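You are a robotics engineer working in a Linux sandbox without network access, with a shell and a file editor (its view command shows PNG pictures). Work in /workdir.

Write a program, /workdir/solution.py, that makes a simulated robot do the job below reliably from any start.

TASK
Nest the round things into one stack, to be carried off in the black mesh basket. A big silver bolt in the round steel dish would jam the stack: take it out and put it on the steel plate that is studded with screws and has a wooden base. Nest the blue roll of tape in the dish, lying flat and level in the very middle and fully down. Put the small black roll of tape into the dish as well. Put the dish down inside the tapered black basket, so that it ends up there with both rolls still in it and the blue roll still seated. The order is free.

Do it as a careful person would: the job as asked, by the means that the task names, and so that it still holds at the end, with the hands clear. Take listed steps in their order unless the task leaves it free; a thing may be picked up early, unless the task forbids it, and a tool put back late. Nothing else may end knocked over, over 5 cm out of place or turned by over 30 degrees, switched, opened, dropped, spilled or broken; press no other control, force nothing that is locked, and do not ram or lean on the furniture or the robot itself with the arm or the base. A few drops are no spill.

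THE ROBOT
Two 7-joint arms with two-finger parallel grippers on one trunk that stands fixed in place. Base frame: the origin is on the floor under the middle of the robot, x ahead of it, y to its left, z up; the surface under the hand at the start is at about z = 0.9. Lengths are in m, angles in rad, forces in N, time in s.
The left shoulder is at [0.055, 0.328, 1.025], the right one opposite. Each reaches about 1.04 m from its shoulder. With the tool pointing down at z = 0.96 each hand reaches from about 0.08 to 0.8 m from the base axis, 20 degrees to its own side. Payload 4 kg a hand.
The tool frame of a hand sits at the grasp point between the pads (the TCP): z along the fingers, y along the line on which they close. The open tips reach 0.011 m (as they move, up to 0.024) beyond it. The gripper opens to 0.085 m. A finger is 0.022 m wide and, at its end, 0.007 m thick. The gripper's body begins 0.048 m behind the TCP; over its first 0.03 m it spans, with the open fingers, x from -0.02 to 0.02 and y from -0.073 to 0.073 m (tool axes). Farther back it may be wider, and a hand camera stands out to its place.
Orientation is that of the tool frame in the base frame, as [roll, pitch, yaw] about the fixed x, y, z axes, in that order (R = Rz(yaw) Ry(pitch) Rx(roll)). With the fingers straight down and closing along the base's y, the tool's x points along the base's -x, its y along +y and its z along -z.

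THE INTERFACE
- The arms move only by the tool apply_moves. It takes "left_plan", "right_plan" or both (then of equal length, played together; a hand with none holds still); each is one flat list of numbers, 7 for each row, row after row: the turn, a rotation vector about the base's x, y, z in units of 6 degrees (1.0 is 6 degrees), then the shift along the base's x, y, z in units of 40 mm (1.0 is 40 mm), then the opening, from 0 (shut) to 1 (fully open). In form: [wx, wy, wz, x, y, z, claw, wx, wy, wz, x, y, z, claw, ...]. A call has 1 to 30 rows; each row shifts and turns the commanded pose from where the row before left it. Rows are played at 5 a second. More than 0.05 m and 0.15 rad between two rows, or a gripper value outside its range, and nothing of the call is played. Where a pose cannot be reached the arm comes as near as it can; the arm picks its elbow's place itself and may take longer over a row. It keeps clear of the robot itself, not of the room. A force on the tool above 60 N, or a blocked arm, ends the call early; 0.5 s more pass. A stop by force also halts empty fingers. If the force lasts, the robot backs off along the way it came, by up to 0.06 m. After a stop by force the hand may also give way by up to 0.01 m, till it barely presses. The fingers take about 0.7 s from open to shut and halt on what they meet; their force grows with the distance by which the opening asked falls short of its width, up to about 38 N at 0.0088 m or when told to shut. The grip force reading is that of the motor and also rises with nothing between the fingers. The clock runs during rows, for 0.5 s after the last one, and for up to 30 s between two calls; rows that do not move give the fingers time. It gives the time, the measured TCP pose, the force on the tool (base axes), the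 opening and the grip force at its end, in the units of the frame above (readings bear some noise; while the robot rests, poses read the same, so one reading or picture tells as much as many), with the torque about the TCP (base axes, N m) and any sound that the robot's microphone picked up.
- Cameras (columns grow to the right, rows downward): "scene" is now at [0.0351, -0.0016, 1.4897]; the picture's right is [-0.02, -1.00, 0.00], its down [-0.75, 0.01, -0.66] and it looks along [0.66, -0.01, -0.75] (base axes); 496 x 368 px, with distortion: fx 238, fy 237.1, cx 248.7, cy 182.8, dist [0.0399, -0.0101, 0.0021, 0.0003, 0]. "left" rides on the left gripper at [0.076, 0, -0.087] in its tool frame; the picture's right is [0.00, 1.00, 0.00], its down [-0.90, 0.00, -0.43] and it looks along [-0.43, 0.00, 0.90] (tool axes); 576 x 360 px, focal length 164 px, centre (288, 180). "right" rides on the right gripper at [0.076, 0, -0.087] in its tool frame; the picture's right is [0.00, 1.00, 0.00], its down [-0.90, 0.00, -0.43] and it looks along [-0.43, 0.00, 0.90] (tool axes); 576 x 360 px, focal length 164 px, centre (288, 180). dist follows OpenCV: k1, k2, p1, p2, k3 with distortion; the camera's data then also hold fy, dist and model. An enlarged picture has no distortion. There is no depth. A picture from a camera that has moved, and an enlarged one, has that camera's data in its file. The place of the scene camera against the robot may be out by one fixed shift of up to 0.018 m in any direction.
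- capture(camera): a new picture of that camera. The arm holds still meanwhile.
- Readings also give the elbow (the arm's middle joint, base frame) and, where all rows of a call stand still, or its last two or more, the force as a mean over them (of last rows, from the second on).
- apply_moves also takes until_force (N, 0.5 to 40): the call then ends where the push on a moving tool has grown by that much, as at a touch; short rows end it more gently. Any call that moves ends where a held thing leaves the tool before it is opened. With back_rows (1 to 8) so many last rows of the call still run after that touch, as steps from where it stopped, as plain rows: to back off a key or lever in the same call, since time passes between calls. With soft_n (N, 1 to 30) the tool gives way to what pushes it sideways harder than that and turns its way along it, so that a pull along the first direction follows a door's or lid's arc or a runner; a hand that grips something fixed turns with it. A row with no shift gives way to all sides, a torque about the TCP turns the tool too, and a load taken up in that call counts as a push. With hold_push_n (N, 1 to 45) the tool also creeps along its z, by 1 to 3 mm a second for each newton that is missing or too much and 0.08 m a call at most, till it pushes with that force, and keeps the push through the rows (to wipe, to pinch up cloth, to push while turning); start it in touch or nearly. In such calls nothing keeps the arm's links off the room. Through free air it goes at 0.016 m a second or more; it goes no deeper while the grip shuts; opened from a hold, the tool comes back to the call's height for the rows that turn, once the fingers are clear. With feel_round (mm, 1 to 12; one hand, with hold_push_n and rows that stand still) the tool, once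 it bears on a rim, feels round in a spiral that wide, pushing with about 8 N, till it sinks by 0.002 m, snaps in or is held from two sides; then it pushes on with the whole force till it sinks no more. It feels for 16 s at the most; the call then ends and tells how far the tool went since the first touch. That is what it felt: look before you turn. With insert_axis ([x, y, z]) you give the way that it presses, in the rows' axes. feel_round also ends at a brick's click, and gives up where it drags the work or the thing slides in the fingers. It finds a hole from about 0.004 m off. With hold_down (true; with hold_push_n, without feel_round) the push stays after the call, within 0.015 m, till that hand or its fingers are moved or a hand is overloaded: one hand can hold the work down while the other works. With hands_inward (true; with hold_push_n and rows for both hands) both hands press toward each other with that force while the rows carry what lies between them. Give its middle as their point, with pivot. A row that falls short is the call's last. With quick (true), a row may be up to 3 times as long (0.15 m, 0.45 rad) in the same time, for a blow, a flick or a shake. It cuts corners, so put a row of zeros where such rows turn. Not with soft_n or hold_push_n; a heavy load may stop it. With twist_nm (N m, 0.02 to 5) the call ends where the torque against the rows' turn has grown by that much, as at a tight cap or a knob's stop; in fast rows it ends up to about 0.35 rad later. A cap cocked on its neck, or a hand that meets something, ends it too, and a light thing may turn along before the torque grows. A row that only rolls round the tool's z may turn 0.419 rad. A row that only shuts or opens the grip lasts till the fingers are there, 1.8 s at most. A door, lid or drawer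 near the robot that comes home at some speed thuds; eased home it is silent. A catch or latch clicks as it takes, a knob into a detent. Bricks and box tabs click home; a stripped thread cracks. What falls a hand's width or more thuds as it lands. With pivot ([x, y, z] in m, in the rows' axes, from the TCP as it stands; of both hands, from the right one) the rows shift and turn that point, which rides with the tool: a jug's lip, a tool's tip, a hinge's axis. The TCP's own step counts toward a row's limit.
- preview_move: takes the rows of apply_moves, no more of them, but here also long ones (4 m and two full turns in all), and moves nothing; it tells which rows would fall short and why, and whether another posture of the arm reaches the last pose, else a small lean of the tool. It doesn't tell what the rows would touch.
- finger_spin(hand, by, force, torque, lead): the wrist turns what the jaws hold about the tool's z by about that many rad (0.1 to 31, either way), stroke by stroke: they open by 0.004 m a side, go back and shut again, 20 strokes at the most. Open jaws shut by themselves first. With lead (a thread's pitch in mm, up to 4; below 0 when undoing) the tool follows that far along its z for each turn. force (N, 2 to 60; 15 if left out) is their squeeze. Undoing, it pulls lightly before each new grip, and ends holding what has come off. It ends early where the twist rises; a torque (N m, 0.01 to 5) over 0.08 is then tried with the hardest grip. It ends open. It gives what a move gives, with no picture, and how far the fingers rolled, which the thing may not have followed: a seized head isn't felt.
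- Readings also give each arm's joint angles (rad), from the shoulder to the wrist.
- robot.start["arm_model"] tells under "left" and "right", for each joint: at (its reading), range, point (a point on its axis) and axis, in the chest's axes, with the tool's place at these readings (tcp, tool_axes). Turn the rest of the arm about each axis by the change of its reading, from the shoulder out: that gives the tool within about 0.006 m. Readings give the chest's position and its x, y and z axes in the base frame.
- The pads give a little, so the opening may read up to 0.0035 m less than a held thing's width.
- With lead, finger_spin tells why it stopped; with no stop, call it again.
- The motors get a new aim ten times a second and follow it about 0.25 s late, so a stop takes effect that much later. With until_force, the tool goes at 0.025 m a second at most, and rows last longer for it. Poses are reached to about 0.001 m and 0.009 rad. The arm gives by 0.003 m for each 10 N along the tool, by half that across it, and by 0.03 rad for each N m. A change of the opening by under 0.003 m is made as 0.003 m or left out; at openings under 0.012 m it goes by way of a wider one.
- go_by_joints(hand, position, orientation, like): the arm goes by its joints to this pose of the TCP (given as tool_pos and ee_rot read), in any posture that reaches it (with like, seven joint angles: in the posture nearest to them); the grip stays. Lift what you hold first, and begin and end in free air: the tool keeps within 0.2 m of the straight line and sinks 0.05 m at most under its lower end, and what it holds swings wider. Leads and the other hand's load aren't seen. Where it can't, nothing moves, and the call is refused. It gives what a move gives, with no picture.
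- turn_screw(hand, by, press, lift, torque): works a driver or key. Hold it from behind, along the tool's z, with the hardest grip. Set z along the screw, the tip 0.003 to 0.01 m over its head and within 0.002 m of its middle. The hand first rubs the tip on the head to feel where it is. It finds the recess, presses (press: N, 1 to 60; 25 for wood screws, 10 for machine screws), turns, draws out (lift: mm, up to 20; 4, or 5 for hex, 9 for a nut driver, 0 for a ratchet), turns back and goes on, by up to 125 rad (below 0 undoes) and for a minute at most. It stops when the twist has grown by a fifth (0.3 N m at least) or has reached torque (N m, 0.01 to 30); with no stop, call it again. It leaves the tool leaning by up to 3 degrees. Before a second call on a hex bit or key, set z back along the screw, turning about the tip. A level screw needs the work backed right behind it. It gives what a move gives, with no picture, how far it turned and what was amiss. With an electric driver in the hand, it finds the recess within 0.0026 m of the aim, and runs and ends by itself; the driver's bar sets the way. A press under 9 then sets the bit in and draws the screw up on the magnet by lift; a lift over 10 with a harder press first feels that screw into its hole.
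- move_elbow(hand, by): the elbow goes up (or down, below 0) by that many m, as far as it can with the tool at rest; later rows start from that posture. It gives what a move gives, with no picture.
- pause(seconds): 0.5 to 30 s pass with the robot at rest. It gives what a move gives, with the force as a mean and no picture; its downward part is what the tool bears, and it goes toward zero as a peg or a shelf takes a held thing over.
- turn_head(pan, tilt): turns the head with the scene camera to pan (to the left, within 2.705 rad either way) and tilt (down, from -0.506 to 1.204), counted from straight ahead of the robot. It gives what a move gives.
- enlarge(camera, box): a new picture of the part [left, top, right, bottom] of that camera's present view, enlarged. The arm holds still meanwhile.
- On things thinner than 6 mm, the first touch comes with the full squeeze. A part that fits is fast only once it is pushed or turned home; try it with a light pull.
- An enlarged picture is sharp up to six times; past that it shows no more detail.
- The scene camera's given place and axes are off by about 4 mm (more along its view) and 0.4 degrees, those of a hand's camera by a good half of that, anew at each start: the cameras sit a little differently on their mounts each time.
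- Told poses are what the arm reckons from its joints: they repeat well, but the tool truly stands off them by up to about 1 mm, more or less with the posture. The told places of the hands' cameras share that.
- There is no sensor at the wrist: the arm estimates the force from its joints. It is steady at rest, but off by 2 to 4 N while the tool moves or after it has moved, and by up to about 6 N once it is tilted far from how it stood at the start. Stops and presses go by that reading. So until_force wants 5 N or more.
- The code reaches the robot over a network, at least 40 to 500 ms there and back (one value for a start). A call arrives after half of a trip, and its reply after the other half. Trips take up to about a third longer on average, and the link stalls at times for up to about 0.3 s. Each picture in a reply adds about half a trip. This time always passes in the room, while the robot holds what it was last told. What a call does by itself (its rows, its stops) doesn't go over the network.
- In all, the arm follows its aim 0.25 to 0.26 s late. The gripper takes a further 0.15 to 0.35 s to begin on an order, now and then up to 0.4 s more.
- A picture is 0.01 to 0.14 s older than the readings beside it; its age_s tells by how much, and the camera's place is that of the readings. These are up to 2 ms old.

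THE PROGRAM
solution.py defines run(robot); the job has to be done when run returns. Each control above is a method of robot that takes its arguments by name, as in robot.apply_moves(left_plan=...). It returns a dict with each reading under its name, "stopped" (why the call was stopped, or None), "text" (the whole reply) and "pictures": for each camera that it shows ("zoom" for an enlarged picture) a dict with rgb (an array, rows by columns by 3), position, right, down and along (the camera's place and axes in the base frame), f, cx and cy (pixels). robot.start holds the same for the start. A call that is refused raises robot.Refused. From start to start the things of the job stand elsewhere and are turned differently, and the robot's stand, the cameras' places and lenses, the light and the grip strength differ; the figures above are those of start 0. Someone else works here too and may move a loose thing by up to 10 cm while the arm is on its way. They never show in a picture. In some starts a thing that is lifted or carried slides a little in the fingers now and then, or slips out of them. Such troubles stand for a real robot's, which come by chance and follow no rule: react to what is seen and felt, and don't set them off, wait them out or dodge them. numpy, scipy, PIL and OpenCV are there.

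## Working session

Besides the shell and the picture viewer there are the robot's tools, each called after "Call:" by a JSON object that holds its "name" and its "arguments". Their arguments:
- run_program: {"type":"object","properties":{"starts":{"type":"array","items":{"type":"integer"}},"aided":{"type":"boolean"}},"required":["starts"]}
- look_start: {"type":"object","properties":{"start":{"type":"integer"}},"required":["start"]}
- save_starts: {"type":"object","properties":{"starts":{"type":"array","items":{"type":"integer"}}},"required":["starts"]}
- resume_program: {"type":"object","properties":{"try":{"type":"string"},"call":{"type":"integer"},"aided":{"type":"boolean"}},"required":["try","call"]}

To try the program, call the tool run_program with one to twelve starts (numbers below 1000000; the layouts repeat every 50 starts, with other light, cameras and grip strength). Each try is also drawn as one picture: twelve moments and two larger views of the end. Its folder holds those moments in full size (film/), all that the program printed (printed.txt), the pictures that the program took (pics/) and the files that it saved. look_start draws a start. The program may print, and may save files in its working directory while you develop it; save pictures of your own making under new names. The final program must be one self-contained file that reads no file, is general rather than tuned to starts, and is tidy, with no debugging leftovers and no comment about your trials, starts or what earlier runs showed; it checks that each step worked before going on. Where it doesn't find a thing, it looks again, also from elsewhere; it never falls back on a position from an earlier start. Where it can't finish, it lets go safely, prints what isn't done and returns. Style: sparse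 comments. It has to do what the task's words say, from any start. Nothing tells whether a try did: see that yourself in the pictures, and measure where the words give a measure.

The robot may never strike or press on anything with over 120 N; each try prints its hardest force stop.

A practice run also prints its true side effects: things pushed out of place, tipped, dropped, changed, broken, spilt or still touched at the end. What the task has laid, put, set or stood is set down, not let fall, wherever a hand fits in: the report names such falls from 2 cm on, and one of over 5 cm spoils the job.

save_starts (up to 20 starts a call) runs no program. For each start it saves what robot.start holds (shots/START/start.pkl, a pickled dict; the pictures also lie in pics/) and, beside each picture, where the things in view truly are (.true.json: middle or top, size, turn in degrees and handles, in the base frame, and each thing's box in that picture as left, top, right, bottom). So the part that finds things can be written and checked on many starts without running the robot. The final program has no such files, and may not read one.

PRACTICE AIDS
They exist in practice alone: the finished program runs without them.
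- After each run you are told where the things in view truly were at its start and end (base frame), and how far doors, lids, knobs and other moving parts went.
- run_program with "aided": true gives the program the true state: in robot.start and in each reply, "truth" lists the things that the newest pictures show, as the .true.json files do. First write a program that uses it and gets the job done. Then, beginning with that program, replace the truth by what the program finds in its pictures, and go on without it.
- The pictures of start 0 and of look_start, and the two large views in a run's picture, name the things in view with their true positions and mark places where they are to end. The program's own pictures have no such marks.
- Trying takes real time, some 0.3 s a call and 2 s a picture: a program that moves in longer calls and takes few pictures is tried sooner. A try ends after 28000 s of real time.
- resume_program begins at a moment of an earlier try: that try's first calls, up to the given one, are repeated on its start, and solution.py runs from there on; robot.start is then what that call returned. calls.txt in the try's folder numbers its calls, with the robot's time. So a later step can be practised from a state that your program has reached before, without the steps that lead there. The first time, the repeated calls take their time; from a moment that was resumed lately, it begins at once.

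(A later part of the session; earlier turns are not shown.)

Call:
{"name": "run_program", "arguments": {"starts": [40,41,42,43,44,45,46,47,48,49]}}

```text
start 40: the program ran to its end; ended at 820 s after 375 calls; force stops 0; side effects: none; picture: runs/032_start40/film.png
truly, at the start (base frame, m): ten millimetre bolt middle [0.63, 0.09, 0.923], turned 90.0 degrees; steel test plate middle [0.246, 0.14, 0.916], turned 121.0 degrees; masking tape middle [0.806, 0.194, 0.912], turned -132.0 degrees; steel parts dish middle [0.63, 0.09, 0.921], turned 90.0 degrees; insulating tape middle [0.87, 0.032, 0.909], turned 47.0 degrees; waste paper basket middle [0.64, -0.292, 1.045], turned 23.0 degrees; gauge spindle middle [0.34, 0.409, 0.937], turned to 0.0 degrees (shut 0.0, open 122.0); red peak hand middle [0.334, 0.402, 0.932], turned to 0.0 degrees (shut 0.0, open 124.0); torque gauge middle [0.34, 0.41, 0.915], turned 90.0 degrees; purple case lid middle [0.333, -0.278, 0.909], turned to 190.6 degrees (shut 0.0, open 191.0); extension bar middle [0.273, -0.195, 0.932], turned -90.0 degrees; back cover screw middle [0.272, -0.502, 0.941], turned 90.0 degrees; ribbed cross-head bit middle [0.38, -0.161, 0.925], turned 90.0 degrees; hex socket screw middle [0.246, 0.193, 0.928], turned 121.0 degrees; bar clip middle [0.247, -0.188, 0.932], slid to -0.0 (shut 0.0, open 0.002); screwdriver set case middle [0.335, -0.176, 0.919], turned 90.0 degrees
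truly, at the end (base frame, m): ten millimetre bolt middle [0.351, 0.132, 0.909], turned 102.0 degrees; steel test plate middle [0.246, 0.14, 0.916], turned 121.0 degrees; masking tape middle [0.633, -0.298, 0.93], turned 87.0 degrees; steel parts dish middle [0.633, -0.298, 0.925], turned -28.0 degrees; insulating tape middle [0.632, -0.298, 0.927], turned 19.0 degrees; waste paper basket middle [0.638, -0.298, 1.045], turned 24.0 degrees; box cover plate middle [0.3, -0.55, 0.941], turned 90.0 degrees; die-cast box middle [0.3, -0.55, 0.92], turned 90.0 degrees; gauge spindle middle [0.34, 0.409, 0.937], turned to 0.0 degrees (shut 0.0, open 122.0); sheared bolt head middle [0.47, 0.515, 0.905], turned 105.0 degrees; red peak hand middle [0.334, 0.402, 0.932], turned to 0.0 degrees (shut 0.0, open 124.0); torque gauge middle [0.34, 0.41, 0.915], turned 90.0 degrees; ten millimetre washer middle [0.58, 0.565, 0.901], turned 115.0 degrees; ratchet screwdriver middle [0.173, -0.369, 0.916], turned -3.0 degrees; purple case lid middle [0.333, -0.278, 0.909], turned to 190.6 degrees (shut 0.0, open 191.0); yellow rag middle [0.47, -0.81, 0.903], its own corners [[0.615, -0.915, 0.902], [0.58, -0.678, 0.904], [0.327, -0.707, 0.901], [0.359, -0.951, 0.903]], 95% lying open
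truly, parts that move: gauge spindle turns from 0 (shut) to 122 (open) degrees: 0 at the start, 0 to 0 on the way, 0 at the end; red peak hand turns from 0 (shut) to 124 (open) degrees: 0 at the start, 0 to 0 on the way, 0 at the end; purple case lid turns from 0 (shut) to 191 (open) degrees: 190.6 at the start, 190.6 to 190.6 on the way, 190.6 at the end; bar clip slides from 0 (shut) to 2 (open) mm: -0 at the start, -0 to -0 on the way, -0 at the end; clear bit cover turns from 0 (shut) to 200 (open) degrees: 200 at the start, 200 to 200 on the way, 200 at the end; ratchet collar turns from -24 (shut) to 24 (open) degrees: -0 at the start, -0 to -0 on the way, -0 at the end; magnetic bit holder turns from 0 (shut) to 360 (open) degrees: -0 at the start, -0 to -0 on the way, -0 at the end
Setback: the left arm was stopped: stopped in row 11 (left hand): the held thing left the tool; the commanded pose is now the measured one
Setback: the bolt is not in the left hand's view
Setback: the bolt is not in the left hand's view
Setback: the left arm can't get there
Setback: the bolt is not in the left hand's view
Setback: the bolt is not in the left hand's view
Setback: the left arm can't get there
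Setback: the bolt is not in the left hand's view
Setback: the bolt is not in the left hand's view
Setback: the left arm can't get there
Setback: the bolt is not in the left hand's view
Setback: the bolt is not in the left hand's view
Setback: the bolt is not in the left hand's view
Setback: the bolt is not in the left hand's view
Setback: the bolt is not in the left hand's view
Setback: the bolt is not in the left hand's view
Setback: the bolt is not in the left hand's view
Setback: the bolt is not in the left hand's view
Setback: the bolt is not in the left hand's view
Setback: the bolt is not in the left hand's view
Not done: the bolt is not on the steel plate

start 41: the program ran to its end; ended at 369 s after 165 calls; force stops 0; side effects: none; picture: runs/032_start41/film.png
truly, at the start (base frame, m): ten millimetre bolt middle [0.63, 0.09, 0.923], turned 90.0 degrees; steel test plate middle [0.265, 0.149, 0.916], turned 36.0 degrees; masking tape middle [0.795, 0.299, 0.912], turned 177.0 degrees; steel parts dish middle [0.63, 0.09, 0.921], turned 90.0 degrees; insulating tape middle [0.763, 0.184, 0.909], turned -160.0 degrees; waste paper basket middle [0.623, -0.199, 1.045], turned -83.0 degrees; gauge spindle middle [0.34, 0.409, 0.937], turned to 0.0 degrees (shut 0.0, open 122.0); red peak hand middle [0.334, 0.402, 0.932], turned to 0.0 degrees (shut 0.0, open 124.0); torque gauge middle [0.34, 0.41, 0.915], turned 90.0 degrees; purple case lid middle [0.333, -0.278, 0.909], turned to 190.6 degrees (shut 0.0, open 191.0); big hex bolt middle [0.298, 0.205, 0.928], turned 36.0 degrees; extension bar middle [0.273, -0.195, 0.932], turned -90.0 degrees; back cover screw middle [0.272, -0.502, 0.941], turned 90.0 degrees; ribbed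 cross-head bit middle [0.38, -0.161, 0.925], turned 90.0 degrees; hex socket screw middle [0.318, 0.153, 0.928], turned 36.0 degrees; screwdriver set case middle [0.335, -0.176, 0.919], turned 90.0 degrees
truly, at the end (base frame, m): ten millimetre bolt middle [0.27, 0.155, 0.939], turned -146.0 degrees; steel test plate middle [0.265, 0.149, 0.916], turned 36.0 degrees; masking tape middle [0.619, -0.205, 0.93], turned 65.0 degrees; steel parts dish middle [0.619, -0.205, 0.925], turned -20.0 degrees; insulating tape middle [0.62, -0.205, 0.927], turned 170.0 degrees; waste paper basket middle [0.622, -0.204, 1.045], turned -83.0 degrees; front cover screw middle [0.328, -0.598, 0.941], turned 90.0 degrees; box cover plate middle [0.3, -0.55, 0.941], turned 90.0 degrees; die-cast box middle [0.3, -0.55, 0.92], turned 90.0 degrees; gauge spindle middle [0.34, 0.409, 0.937], turned to 0.0 degrees (shut 0.0, open 122.0); red peak hand middle [0.334, 0.402, 0.932], turned to 0.0 degrees (shut 0.0, open 124.0); sheared bolt head middle [0.47, 0.515, 0.905], turned 105.0 degrees; torque gauge middle [0.34, 0.41, 0.915], turned 90.0 degrees; ten millimetre nut middle [0.55, 0.515, 0.904], turned 90.0 degrees; ten millimetre washer middle [0.58, 0.565, 0.901], turned 115.0 degrees; ratchet screwdriver middle [0.173, -0.369, 0.916], turned -3.0 degrees
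truly, parts that move: gauge spindle turns from 0 (shut) to 122 (open) degrees: 0 at the start, 0 to 0 on the way, 0 at the end; red peak hand turns from 0 (shut) to 124 (open) degrees: 0 at the start, 0 to 0 on the way, 0 at the end; purple case lid turns from 0 (shut) to 191 (open) degrees: 190.6 at the start, 190.6 to 190.6 on the way, 190.6 at the end; clear bit cover turns from 0 (shut) to 200 (open) degrees: 200 at the start, 200 to 200 on the way, 200 at the end; ratchet collar turns from -24 (shut) to 24 (open) degrees: -0 at the start, -0 to -0 on the way, -0 at the end; magnetic bit holder turns from 0 (shut) to 360 (open) degrees: -0 at the start, -0 to -0 on the way, -0 at the end
Done.

start 42: the program ran to its end; ended at 397 s after 429 calls; force stops 0; side effects: bolt was dropped, not set down; ten millimetre bolt was let fall 7 cm into its place; picture: runs/032_start42/film.png
truly, at the start (base frame, m): ten millimetre bolt middle [0.68, 0.09, 0.923], turned 90.0 degrees; steel test plate middle [0.318, 0.146, 0.916], turned -96.0 degrees; masking tape middle [0.737, 0.312, 0.912], turned 20.0 degrees; steel parts dish middle [0.68, 0.09, 0.921], turned 90.0 degrees; insulating tape middle [0.867, -0.167, 0.909], turned -143.0 degrees; waste paper basket middle [0.681, -0.213, 1.045], turned 0.0 degrees; gauge spindle middle [0.39, 0.409, 0.937], turned to 0.0 degrees (shut 0.0, open 122.0); red peak hand middle [0.384, 0.402, 0.932], turned to 0.0 degrees (shut 0.0, open 124.0); torque gauge middle [0.39, 0.41, 0.915], turned 90.0 degrees; purple case lid middle [0.383, -0.278, 0.909], turned to 190.6 degrees (shut 0.0, open 191.0); cross-head screw middle [0.298, 0.223, 0.928], turned -96.0 degrees; extension bar middle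 [0.323, -0.195, 0.932], turned -90.0 degrees; back cover screw middle [0.322, -0.502, 0.941], turned 90.0 degrees; ribbed cross-head screw middle [0.295, 0.194, 0.928], turned -96.0 degrees; ratchet collar middle [0.227, -0.308, 0.917], turned to -0.0 degrees (shut -24.0, open 24.0); ratchet screwdriver middle [0.223, -0.369, 0.916], turned -3.0 degrees
truly, at the end (base frame, m): ten millimetre bolt middle [0.66, 0.111, 0.92], turned 57.0 degrees; steel test plate middle [0.318, 0.146, 0.916], turned -96.0 degrees; masking tape middle [0.737, 0.312, 0.912], turned 20.0 degrees; steel parts dish middle [0.68, 0.09, 0.921], turned 90.0 degrees; insulating tape middle [0.867, -0.167, 0.909], turned -143.0 degrees; waste paper basket middle [0.681, -0.213, 1.045], turned 0.0 degrees; box cover plate middle [0.35, -0.55, 0.941], turned 90.0 degrees; front cover screw middle [0.378, -0.598, 0.941], turned 90.0 degrees; die-cast box middle [0.35, -0.55, 0.92], turned 90.0 degrees; gauge spindle middle [0.39, 0.409, 0.937], turned to 0.0 degrees (shut 0.0, open 122.0); red peak hand middle [0.384, 0.402, 0.932], turned to 0.0 degrees (shut 0.0, open 124.0); torque gauge middle [0.39, 0.41, 0.915], turned 90.0 degrees; sheared bolt head middle [0.52, 0.515, 0.905], turned 105.0 degrees; ratchet screwdriver middle [0.223, -0.369, 0.916], turned -3.0 degrees; ten millimetre nut middle [0.6, 0.515, 0.904], turned 90.0 degrees; ten millimetre washer middle [0.63, 0.565, 0.901], turned 115.0 degrees
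truly, parts that move: gauge spindle turns from 0 (shut) to 122 (open) degrees: 0 at the start, 0 to 0 on the way, 0 at the end; red peak hand turns from 0 (shut) to 124 (open) degrees: 0 at the start, 0 to 0 on the way, 0 at the end; purple case lid turns from 0 (shut) to 191 (open) degrees: 190.6 at the start, 190.6 to 190.6 on the way, 190.6 at the end; ratchet collar turns from -24 (shut) to 24 (open) degrees: -0 at the start, -0 to -0 on the way, -0 at the end; magnetic bit holder turns from 0 (shut) to 360 (open) degrees: -0 at the start, -0 to -0 on the way, -0 at the end; clear bit cover turns from 0 (shut) to 200 (open) degrees: 200 at the start, 200 to 200 on the way, 200 at the end
Setback: the left arm was stopped: stopped in row 6 (left hand): the held thing left the tool; the commanded pose is now the measured one
Setback: the left arm was stopped: stopped in row 11 (left hand): the held thing left the tool; the commanded pose is now the measured one
Setback: the bolt is nowhere to be seen
Setback: the bolt is nowhere to be seen
Setback: the bolt is nowhere to be seen
Setback: the bolt is nowhere to be seen
Setback: the bolt is nowhere to be seen
Setback: the bolt is nowhere to be seen
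Setback: the bolt is nowhere to be seen
Setback: the bolt is nowhere to be seen
Not done: the bolt is not on the steel plate
Not done: the dish is not in the basket
Not done: the blue roll is not seated in the middle of the dish
Not done: the black roll is not in the dish

start 43: the program ran to its end; ended at 400 s after 174 calls; force stops 0; side effects: none; picture: runs/032_start43/film.png
truly, at the start (base frame, m): ten millimetre bolt middle [0.63, 0.14, 0.923], turned 90.0 degrees; steel test plate middle [0.281, 0.215, 0.916], turned 58.0 degrees; masking tape middle [0.689, 0.379, 0.912], turned -88.0 degrees; steel parts dish middle [0.63, 0.14, 0.921], turned 90.0 degrees; insulating tape middle [0.712, 0.266, 0.909], turned -172.0 degrees; waste paper basket middle [0.622, -0.236, 1.045], turned -177.0 degrees; big hex bolt middle [0.29, 0.28, 0.928], turned 58.0 degrees; hex socket screw middle [0.328, 0.239, 0.928], turned 58.0 degrees; gauge spindle middle [0.34, 0.459, 0.937], turned to 0.0 degrees (shut 0.0, open 122.0); red peak hand middle [0.334, 0.452, 0.932], turned to 0.0 degrees (shut 0.0, open 124.0); star screw middle [0.313, 0.213, 0.928], turned 58.0 degrees; back cover screw middle [0.272, -0.452, 0.941], turned 90.0 degrees; purple case lid middle [0.333, -0.228, 0.909], turned to 190.6 degrees (shut 0.0, open 191.0); torque gauge middle [0.34, 0.46, 0.915], turned 90.0 degrees; middle hex bolt middle [0.259, 0.229, 0.928], turned 58.0 degrees; slotted screw middle [0.297, 0.188, 0.928], turned 58.0 degrees
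truly, at the end (base frame, m): ten millimetre bolt middle [0.286, 0.22, 0.939], turned -126.0 degrees; steel test plate middle [0.281, 0.215, 0.916], turned 58.0 degrees; masking tape middle [0.611, -0.244, 0.93], turned 94.0 degrees; steel parts dish middle [0.612, -0.244, 0.925], turned -41.0 degrees; insulating tape middle [0.611, -0.244, 0.927], turned 135.0 degrees; waste paper basket middle [0.621, -0.243, 1.045], turned -177.0 degrees; box cover plate middle [0.3, -0.5, 0.941], turned 90.0 degrees; gauge spindle middle [0.34, 0.459, 0.937], turned to 0.0 degrees (shut 0.0, open 122.0); red peak hand middle [0.334, 0.452, 0.932], turned to 0.0 degrees (shut 0.0, open 124.0); die-cast box middle [0.3, -0.5, 0.92], turned 90.0 degrees; torque gauge middle [0.34, 0.46, 0.915], turned 90.0 degrees; sheared bolt head middle [0.47, 0.565, 0.905], turned 105.0 degrees; ten millimetre nut middle [0.55, 0.565, 0.904], turned 90.0 degrees; lid middle [0.23, -0.82, 1.053], turned 110.0 degrees; ten millimetre washer middle [0.58, 0.615, 0.901], turned 115.0 degrees; yellow rag middle [0.47, -0.76, 0.903], its own corners [[0.615, -0.865, 0.902], [0.58, -0.628, 0.904], [0.327, -0.657, 0.901], [0.359, -0.901, 0.903]], 95% lying open
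truly, parts that move: gauge spindle turns from 0 (shut) to 122 (open) degrees: 0 at the start, 0 to 0 on the way, 0 at the end; red peak hand turns from 0 (shut) to 124 (open) degrees: 0 at the start, 0 to 0 on the way, 0 at the end; purple case lid turns from 0 (shut) to 191 (open) degrees: 190.6 at the start, 190.6 to 190.6 on the way, 190.6 at the end; shaft clip slides from 0 (shut) to 2 (open) mm: -0 at the start, -0 to -0 on the way, -0 at the end; clear bit cover turns from 0 (shut) to 200 (open) degrees: 200 at the start, 200 to 200 on the way, 200 at the end
Setback: the left arm was stopped: stopped in row 10 (left hand): the held thing left the tool; the commanded pose is now the measured one
Done.

start 44: the program ran to its end; ended at 354 s after 162 calls; force stops 0; side effects: none; picture: runs/032_start44/film.png
truly, at the start (base frame, m): ten millimetre bolt middle [0.63, 0.04, 0.923], turned 90.0 degrees; steel test plate middle [0.502, 0.285, 0.916], turned -80.0 degrees; masking tape middle [0.79, 0.136, 0.912], turned -175.0 degrees; steel parts dish middle [0.63, 0.04, 0.921], turned 90.0 degrees; insulating tape middle [0.782, -0.121, 0.909], turned -157.0 degrees; waste paper basket middle [0.644, -0.408, 1.045], turned 1.0 degrees; gauge spindle middle [0.34, 0.359, 0.937], turned to 0.0 degrees (shut 0.0, open 122.0); red peak hand middle [0.334, 0.352, 0.932], turned to 0.0 degrees (shut 0.0, open 124.0); torque gauge middle [0.34, 0.36, 0.915], turned 90.0 degrees; purple case lid middle [0.333, -0.328, 0.909], turned to 190.6 degrees (shut 0.0, open 191.0); extension bar middle [0.273, -0.245, 0.932], turned -90.0 degrees; hex socket screw middle [0.483, 0.236, 0.928], turned -80.0 degrees; screwdriver set case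 middle [0.335, -0.226, 0.919], turned 90.0 degrees; seven millimetre socket middle [0.298, -0.217, 0.923], turned 79.0 degrees; hex bit middle [0.426, -0.189, 0.925], turned 90.0 degrees; eight millimetre socket middle [0.298, -0.201, 0.923], turned 116.0 degrees
truly, at the end (base frame, m): ten millimetre bolt middle [0.505, 0.279, 0.939], turned 99.0 degrees; steel test plate middle [0.502, 0.285, 0.916], turned -80.0 degrees; masking tape middle [0.64, -0.406, 0.93], turned 71.0 degrees; steel parts dish middle [0.64, -0.406, 0.925], turned -37.0 degrees; insulating tape middle [0.64, -0.407, 0.927], turned 172.0 degrees; waste paper basket middle [0.643, -0.408, 1.045], turned 1.0 degrees; slotted screw middle [0.472, 0.295, 0.928], turned -80.0 degrees; ribbed cross-head screw middle [0.466, 0.324, 0.928], turned -80.0 degrees; star screw middle [0.477, 0.265, 0.928], turned -80.0 degrees; cross-head screw middle [0.461, 0.354, 0.928], turned -80.0 degrees; hex socket screw middle [0.483, 0.236, 0.928], turned -80.0 degrees; middle hex bolt middle [0.528, 0.29, 0.928], turned -80.0 degrees; small hex bolt middle [0.517, 0.349, 0.927], turned -80.0 degrees; gauge spindle middle [0.34, 0.359, 0.937], turned to 0.0 degrees (shut 0.0, open 122.0); box cover plate middle [0.3, -0.6, 0.941], turned 90.0 degrees; big hex bolt middle [0.538, 0.231, 0.928], turned -80.0 degrees
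truly, parts that move: gauge spindle turns from 0 (shut) to 122 (open) degrees: 0 at the start, 0 to 0 on the way, 0 at the end; red peak hand turns from 0 (shut) to 124 (open) degrees: 0 at the start, 0 to 0 on the way, 0 at the end; purple case lid turns from 0 (shut) to 191 (open) degrees: 190.6 at the start, 190.6 to 190.6 on the way, 190.6 at the end; ratchet collar turns from -24 (shut) to 24 (open) degrees: -0 at the start, -0 to -0 on the way, -0 at the end; clear bit cover turns from 0 (shut) to 200 (open) degrees: 200 at the start, 200 to 200 on the way, 200 at the end; magnetic bit holder turns from 0 (shut) to 360 (open) degrees: -0 at the start, -0 to -0 on the way, -0 at the end
Done.

start 45: the program ran to its end; ended at 481 s after 220 calls; force stops 0; side effects: none; picture: runs/032_start45/film.png
truly, at the start (base frame, m): ten millimetre bolt middle [0.63, 0.14, 0.923], turned 90.0 degrees; steel test plate middle [0.256, 0.263, 0.916], turned 0.0 degrees; masking tape middle [0.717, 0.374, 0.912], turned 175.0 degrees; steel parts dish middle [0.63, 0.14, 0.921], turned 90.0 degrees; insulating tape middle [0.832, -0.071, 0.909], turned -168.0 degrees; waste paper basket middle [0.618, -0.191, 1.045], turned -3.0 degrees; big hex bolt middle [0.316, 0.289, 0.928], turned 0.0 degrees; gauge spindle middle [0.34, 0.459, 0.937], turned to 0.0 degrees (shut 0.0, open 122.0); red peak hand middle [0.334, 0.452, 0.932], turned to 0.0 degrees (shut 0.0, open 124.0); hex socket screw middle [0.301, 0.235, 0.928], turned 0.0 degrees; middle hex bolt middle [0.256, 0.289, 0.928], turned 0.0 degrees; back cover screw middle [0.272, -0.452, 0.941], turned 90.0 degrees; star screw middle [0.271, 0.235, 0.928], turned 0.0 degrees; purple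 case lid middle [0.333, -0.228, 0.909], turned to 190.6 degrees (shut 0.0, open 191.0); torque gauge middle [0.34, 0.46, 0.915], turned 90.0 degrees; slotted screw middle [0.241, 0.235, 0.928], turned 0.0 degrees
truly, at the end (base frame, m): ten millimetre bolt middle [0.26, 0.264, 0.939], turned 177.0 degrees; steel test plate middle [0.256, 0.263, 0.916], turned 0.0 degrees; masking tape middle [0.614, -0.2, 0.93], turned 26.0 degrees; steel parts dish middle [0.614, -0.201, 0.925], turned -17.0 degrees; insulating tape middle [0.612, -0.201, 0.927], turned -153.0 degrees; waste paper basket middle [0.619, -0.2, 1.045], turned -3.0 degrees; box cover plate middle [0.3, -0.5, 0.941], turned 90.0 degrees; gauge spindle middle [0.34, 0.459, 0.937], turned to 0.0 degrees (shut 0.0, open 122.0); red peak hand middle [0.334, 0.452, 0.932], turned to 0.0 degrees (shut 0.0, open 124.0); die-cast box middle [0.3, -0.5, 0.92], turned 90.0 degrees; torque gauge middle [0.34, 0.46, 0.915], turned 90.0 degrees; sheared bolt head middle [0.47, 0.565, 0.905], turned 105.0 degrees; ten millimetre nut middle [0.55, 0.565, 0.904], turned 90.0 degrees; lid middle [0.23, -0.82, 1.053], turned 110.0 degrees; ten millimetre washer middle [0.58, 0.615, 0.901], turned 115.0 degrees; yellow rag middle [0.47, -0.76, 0.903], its own corners [[0.615, -0.865, 0.902], [0.58, -0.628, 0.904], [0.327, -0.657, 0.901], [0.359, -0.901, 0.903]], 95% lying open
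truly, parts that move: gauge spindle turns from 0 (shut) to 122 (open) degrees: 0 at the start, 0 to 0 on the way, 0 at the end; red peak hand turns from 0 (shut) to 124 (open) degrees: 0 at the start, 0 to 0 on the way, 0 at the end; purple case lid turns from 0 (shut) to 191 (open) degrees: 190.6 at the start, 190.6 to 190.6 on the way, 190.6 at the end; shaft clip slides from 0 (shut) to 2 (open) mm: -0 at the start, -0 to -0 on the way, -0 at the end; clear bit cover turns from 0 (shut) to 200 (open) degrees: 200 at the start, 200 to 200 on the way, 200 at the end; ratchet collar turns from -24 (shut) to 24 (open) degrees: -0 at the start, -0 to -0 on the way, -0 at the end
Setback: the left arm was stopped: stopped in row 7 (left hand): the held thing left the tool; the commanded pose is now the measured one
Setback: the left arm was stopped: stopped in row 8 (left hand): the held thing left the tool; the commanded pose is now the measured one
Setback: the left arm was stopped: stopped in row 7 (left hand): the held thing left the tool; the commanded pose is now the measured one
Done.

start 46: the program ran to its end; ended at 436 s after 187 calls; force stops 0; side effects: none; picture: runs/032_start46/film.png
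truly, at the start (base frame, m): ten millimetre bolt middle [0.63, 0.09, 0.923], turned 90.0 degrees; steel test plate middle [0.514, 0.307, 0.916], turned 94.0 degrees; masking tape middle [0.837, 0.267, 0.912], turned 40.0 degrees; steel parts dish middle [0.63, 0.09, 0.921], turned 90.0 degrees; insulating tape middle [0.829, 0.04, 0.909], turned -169.0 degrees; waste paper basket middle [0.63, -0.2, 1.045], turned 90.0 degrees; gauge spindle middle [0.34, 0.409, 0.937], turned to 0.0 degrees (shut 0.0, open 122.0); red peak hand middle [0.334, 0.402, 0.932], turned to 0.0 degrees (shut 0.0, open 124.0); torque gauge middle [0.34, 0.41, 0.915], turned 90.0 degrees; big hex bolt middle [0.484, 0.365, 0.928], turned 94.0 degrees; purple case lid middle [0.333, -0.278, 0.909], turned to 190.6 degrees (shut 0.0, open 191.0); extension bar middle [0.273, -0.195, 0.932], turned -90.0 degrees; back cover screw middle [0.272, -0.502, 0.941], turned 90.0 degrees; ribbed cross-head bit middle [0.38, -0.161, 0.925], turned 90.0 degrees; screwdriver set case middle [0.335, -0.176, 0.919], turned 90.0 degrees; seven millimetre socket middle [0.298, -0.167, 0.923], turned 79.0 degrees
truly, at the end (base frame, m): ten millimetre bolt middle [0.514, 0.302, 0.939], turned 91.0 degrees; steel test plate middle [0.514, 0.307, 0.916], turned 94.0 degrees; masking tape middle [0.641, -0.265, 0.93], turned -83.0 degrees; steel parts dish middle [0.641, -0.265, 0.925], turned -23.0 degrees; insulating tape middle [0.641, -0.265, 0.927], turned -175.0 degrees; waste paper basket middle [0.645, -0.262, 1.045], turned 90.0 degrees; middle hex bolt middle [0.488, 0.305, 0.928], turned 94.0 degrees; big hex bolt middle [0.484, 0.365, 0.928], turned 94.0 degrees; small hex bolt middle [0.492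, 0.245, 0.927], turned 94.0 degrees; star screw middle [0.541, 0.324, 0.928], turned 94.0 degrees; slotted screw middle [0.543, 0.294, 0.928], turned 94.0 degrees; box cover plate middle [0.3, -0.55, 0.941], turned 90.0 degrees; hex socket screw middle [0.539, 0.354, 0.928], turned 94.0 degrees; ribbed cross-head screw middle [0.545, 0.264, 0.928], turned 94.0 degrees; cross-head screw middle [0.547, 0.234, 0.928], turned 94.0 degrees; gauge spindle middle [0.34, 0.409, 0.937], turned to 0.0 degrees (shut 0.0, open 122.0)
truly, parts that move: gauge spindle turns from 0 (shut) to 122 (open) degrees: 0 at the start, 0 to 0 on the way, 0 at the end; red peak hand turns from 0 (shut) to 124 (open) degrees: 0 at the start, 0 to 0 on the way, 0 at the end; purple case lid turns from 0 (shut) to 191 (open) degrees: 190.6 at the start, 190.6 to 190.6 on the way, 190.6 at the end; clear bit cover turns from 0 (shut) to 200 (open) degrees: 200 at the start, 200 to 200 on the way, 200 at the end; ratchet collar turns from -24 (shut) to 24 (open) degrees: -0 at the start, -0 to -0 on the way, -0 at the end; magnetic bit holder turns from 0 (shut) to 360 (open) degrees: -0 at the start, -0 to -0 on the way, -0 at the end
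Setback: the right arm was stopped: stopped in row 8 (right hand): the held thing left the tool; the commanded pose is now the measured one
Setback: the right arm was stopped: stopped in row 6 (right hand): the held thing left the tool; the commanded pose is now the measured one
Done.

start 47: the program ran to its end; ended at 346 s after 160 calls; force stops 0; side effects: none; picture: runs/032_start47/film.png
truly, at the start (base frame, m): ten millimetre bolt middle [0.63, 0.14, 0.923], turned 90.0 degrees; steel test plate middle [0.394, 0.254, 0.916], turned -85.0 degrees; masking tape middle [0.825, 0.044, 0.912], turned 59.0 degrees; steel parts dish middle [0.63, 0.14, 0.921], turned 90.0 degrees; insulating tape middle [0.661, 0.272, 0.909], turned 27.0 degrees; waste paper basket middle [0.607, -0.18, 1.045], turned 88.0 degrees; middle hex bolt middle [0.42, 0.256, 0.928], turned -85.0 degrees; gauge spindle middle [0.34, 0.459, 0.937], turned to 0.0 degrees (shut 0.0, open 122.0); red peak hand middle [0.334, 0.452, 0.932], turned to 0.0 degrees (shut 0.0, open 124.0); back cover screw middle [0.272, -0.452, 0.941], turned 90.0 degrees; big hex bolt middle [0.425, 0.197, 0.928], turned -85.0 degrees; purple case lid middle [0.333, -0.228, 0.909], turned to 190.6 degrees (shut 0.0, open 191.0); torque gauge middle [0.34, 0.46, 0.915], turned 90.0 degrees; box cover plate middle [0.3, -0.5, 0.941], turned 90.0 degrees; die-cast box middle [0.3, -0.5, 0.92], turned 90.0 degrees; shaft clip middle [0.298, -0.156, 0.925], slid to -0.0 (shut 0.0, open 0.002)
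truly, at the end (base frame, m): ten millimetre bolt middle [0.392, 0.244, 0.939], turned 92.0 degrees; steel test plate middle [0.394, 0.254, 0.916], turned -85.0 degrees; masking tape middle [0.6, -0.189, 0.93], turned -29.0 degrees; steel parts dish middle [0.6, -0.188, 0.925], turned -34.0 degrees; insulating tape middle [0.6, -0.189, 0.927], turned -18.0 degrees; waste paper basket middle [0.605, -0.186, 1.045], turned 88.0 degrees; slotted screw middle [0.365, 0.266, 0.928], turned -85.0 degrees; ribbed cross-head screw middle [0.362, 0.296, 0.928], turned -85.0 degrees; star screw middle [0.367, 0.237, 0.928], turned -85.0 degrees; cross-head screw middle [0.359, 0.326, 0.928], turned -85.0 degrees; hex socket screw middle [0.37, 0.207, 0.928], turned -85.0 degrees; middle hex bolt middle [0.42, 0.256, 0.928], turned -85.0 degrees; small hex bolt middle [0.414, 0.316, 0.927], turned -85.0 degrees; box cover plate middle [0.3, -0.5, 0.941], turned 90.0 degrees; big hex bolt middle [0.425, 0.197, 0.928], turned -85.0 degrees; die-cast box middle [0.3, -0.5, 0.92], turned 90.0 degrees
truly, parts that move: gauge spindle turns from 0 (shut) to 122 (open) degrees: 0 at the start, 0 to 0 on the way, 0 at the end; red peak hand turns from 0 (shut) to 124 (open) degrees: 0 at the start, 0 to 0 on the way, 0 at the end; purple case lid turns from 0 (shut) to 191 (open) degrees: 190.6 at the start, 190.6 to 190.6 on the way, 190.6 at the end; shaft clip slides from 0 (shut) to 2 (open) mm: -0 at the start, -0 to -0 on the way, -0 at the end; clear bit cover turns from 0 (shut) to 200 (open) degrees: 200 at the start, 200 to 200 on the way, 200 at the end; ratchet collar turns from -24 (shut) to 24 (open) degrees: -0 at the start, -0 to -0 on the way, -0 at the end
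Done.

start 48: the program ran to its end; ended at 393 s after 175 calls; force stops 0; side effects: insulating tape was let fall 4 cm into its place; picture: runs/032_start48/film.png
truly, at the start (base frame, m): ten millimetre bolt middle [0.63, 0.09, 0.923], turned 90.0 degrees; steel test plate middle [0.28, 0.207, 0.916], turned 95.0 degrees; masking tape middle [0.811, 0.36, 0.912], turned -144.0 degrees; steel parts dish middle [0.63, 0.09, 0.921], turned 90.0 degrees; insulating tape middle [0.775, 0.18, 0.909], turned 120.0 degrees; waste paper basket middle [0.632, -0.276, 1.045], turned 164.0 degrees; gauge spindle middle [0.34, 0.409, 0.937], turned to 0.0 degrees (shut 0.0, open 122.0); red peak hand middle [0.334, 0.402, 0.932], turned to 0.0 degrees (shut 0.0, open 124.0); hex socket screw middle [0.304, 0.254, 0.928], turned 95.0 degrees; torque gauge middle [0.34, 0.41, 0.915], turned 90.0 degrees; purple case lid middle [0.333, -0.278, 0.909], turned to 190.6 degrees (shut 0.0, open 191.0); star screw middle [0.306, 0.225, 0.928], turned 95.0 degrees; big hex bolt middle [0.248, 0.264, 0.928], turned 95.0 degrees; slotted screw middle [0.309, 0.195, 0.928], turned 95.0 degrees; extension bar middle [0.273, -0.195, 0.932], turned -90.0 degrees; middle hex bolt middle [0.254, 0.205, 0.928], turned 95.0 degrees
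truly, at the end (base frame, m): ten millimetre bolt middle [0.281, 0.202, 0.939], turned 95.0 degrees; steel test plate middle [0.28, 0.207, 0.916], turned 95.0 degrees; masking tape middle [0.627, -0.285, 0.93], turned 60.0 degrees; steel parts dish middle [0.627, -0.285, 0.925], turned -26.0 degrees; insulating tape middle [0.624, -0.286, 0.927], turned 52.0 degrees; waste paper basket middle [0.63, -0.285, 1.045], turned 164.0 degrees; front cover screw middle [0.328, -0.598, 0.941], turned 90.0 degrees; box cover plate middle [0.3, -0.55, 0.941], turned 90.0 degrees; die-cast box middle [0.3, -0.55, 0.92], turned 90.0 degrees; gauge spindle middle [0.34, 0.409, 0.937], turned to 0.0 degrees (shut 0.0, open 122.0); red peak hand middle [0.334, 0.402, 0.932], turned to 0.0 degrees (shut 0.0, open 124.0); sheared bolt head middle [0.47, 0.515, 0.905], turned 105.0 degrees; torque gauge middle [0.34, 0.41, 0.915], turned 90.0 degrees; ten millimetre nut middle [0.55, 0.515, 0.904], turned 90.0 degrees; ten millimetre washer middle [0.58, 0.565, 0.901], turned 115.0 degrees; ratchet screwdriver middle [0.173, -0.369, 0.916], turned -3.0 degrees
truly, parts that move: gauge spindle turns from 0 (shut) to 122 (open) degrees: 0 at the start, 0 to 0 on the way, 0 at the end; red peak hand turns from 0 (shut) to 124 (open) degrees: 0 at the start, 0 to 0 on the way, 0 at the end; purple case lid turns from 0 (shut) to 191 (open) degrees: 190.6 at the start, 190.6 to 190.6 on the way, 190.6 at the end; clear bit cover turns from 0 (shut) to 200 (open) degrees: 200 at the start, 200 to 200 on the way, 200 at the end; ratchet collar turns from -24 (shut) to 24 (open) degrees: -0 at the start, -0 to -0 on the way, -0 at the end; magnetic bit holder turns from 0 (shut) to 360 (open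) degrees: -0 at the start, -0 to -0 on the way, -0 at the end
Setback: the right arm was stopped: stopped in row 27 (right hand): the held thing left the tool; the commanded pose is now the measured one
Done.

start 49: the program ran to its end; ended at 380 s after 168 calls; force stops 0; side effects: none; picture: runs/032_start49/film.png
truly, at the start (base frame, m): ten millimetre bolt middle [0.63, 0.09, 0.923], turned 90.0 degrees; steel test plate middle [0.268, 0.199, 0.916], turned 124.0 degrees; masking tape middle [0.677, 0.276, 0.912], turned -72.0 degrees; steel parts dish middle [0.63, 0.09, 0.921], turned 90.0 degrees; insulating tape middle [0.841, 0.079, 0.909], turned 95.0 degrees; waste paper basket middle [0.631, -0.217, 1.045], turned -82.0 degrees; gauge spindle middle [0.34, 0.409, 0.937], turned to 0.0 degrees (shut 0.0, open 122.0); red peak hand middle [0.334, 0.402, 0.932], turned to 0.0 degrees (shut 0.0, open 124.0); torque gauge middle [0.34, 0.41, 0.915], turned 90.0 degrees; purple case lid middle [0.333, -0.278, 0.909], turned to 190.6 degrees (shut 0.0, open 191.0); hex socket screw middle [0.266, 0.252, 0.928], turned 124.0 degrees; star screw middle [0.283, 0.227, 0.928], turned 124.0 degrees; slotted screw middle [0.3, 0.202, 0.928], turned 124.0 degrees; ribbed cross-head screw middle [0.316, 0.178, 0.928], turned 124.0 degrees; extension bar middle [0.273, -0.195, 0.932], turned -90.0 degrees; back cover screw middle [0.272, -0.502, 0.941], turned 90.0 degrees
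truly, at the end (base frame, m): ten millimetre bolt middle [0.271, 0.193, 0.939], turned 121.0 degrees; steel test plate middle [0.268, 0.199, 0.916], turned 124.0 degrees; masking tape middle [0.627, -0.226, 0.93], turned -180.0 degrees; steel parts dish middle [0.626, -0.226, 0.925], turned -24.0 degrees; insulating tape middle [0.629, -0.224, 0.927], turned 70.0 degrees; waste paper basket middle [0.629, -0.226, 1.045], turned -82.0 degrees; front cover screw middle [0.328, -0.598, 0.941], turned 90.0 degrees; box cover plate middle [0.3, -0.55, 0.941], turned 90.0 degrees; die-cast box middle [0.3, -0.55, 0.92], turned 90.0 degrees; gauge spindle middle [0.34, 0.409, 0.937], turned to 0.0 degrees (shut 0.0, open 122.0); red peak hand middle [0.334, 0.402, 0.932], turned to 0.0 degrees (shut 0.0, open 124.0); sheared bolt head middle [0.47, 0.515, 0.905], turned 105.0 degrees; torque gauge middle [0.34, 0.41, 0.915], turned 90.0 degrees; ten millimetre nut middle [0.55, 0.515, 0.904], turned 90.0 degrees; ten millimetre washer middle [0.58, 0.565, 0.901], turned 115.0 degrees; ratchet screwdriver middle [0.173, -0.369, 0.916], turned -3.0 degrees
truly, parts that move: gauge spindle turns from 0 (shut) to 122 (open) degrees: 0 at the start, 0 to 0 on the way, 0 at the end; red peak hand turns from 0 (shut) to 124 (open) degrees: 0 at the start, 0 to 0 on the way, 0 at the end; purple case lid turns from 0 (shut) to 191 (open) degrees: 190.6 at the start, 190.6 to 190.6 on the way, 190.6 at the end; clear bit cover turns from 0 (shut) to 200 (open) degrees: 200 at the start, 200 to 200 on the way, 200 at the end; ratchet collar turns from -24 (shut) to 24 (open) degrees: -0 at the start, -0 to -0 on the way, -0 at the end; magnetic bit holder turns from 0 (shut) to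 360 (open) degrees: -0 at the start, -0 to -0 on the way, -0 at the end
Done.
```

```bash
cd /workdir; ls; wc -l src/*.py solution.py; ls runs | tail -30
```

```text
__pycache__
args.txt
ds.py
ed.py
ex
fb.py
fg.py
final_v1.py
k0.py
k1.py
lg.py
lg2.py
mk.sh
mont.py
ov.py
ov2.py
pics
prof.py
runs
scene_ds.pkl
shots
solution.py
src
src_bak1
start0
t10.py
t11.py
t12.py
t13.py
t14.py
t15.py
t3.py
t4.py
t5.py
t6.py
t7.py
t8.py
t9.py
t_map.py
t_plan.py
t_plan2.py
tab.py
v
vf.py
vq.py
vr.py
vs.py
vt.py
    97 src/a_base.py
   375 src/b_plan.py
   224 src/c_cam.py
   157 src/d_arm.py
   619 src/e_job.py
  1472 solution.py
  2944 total
027_start56
027_start62
027_start63
028_start12
028_start167
029_start31
029_start35
029_start36
029_start37
030_start31
030_start35
030_start36
031_start1003
031_start2011
031_start3018
031_start4021
031_start5026
031_start6032
031_start7037
031_start8009
032_start40
032_start41
032_start42
032_start43
032_start44
032_start45
032_start46
032_start47
032_start48
032_start49
```

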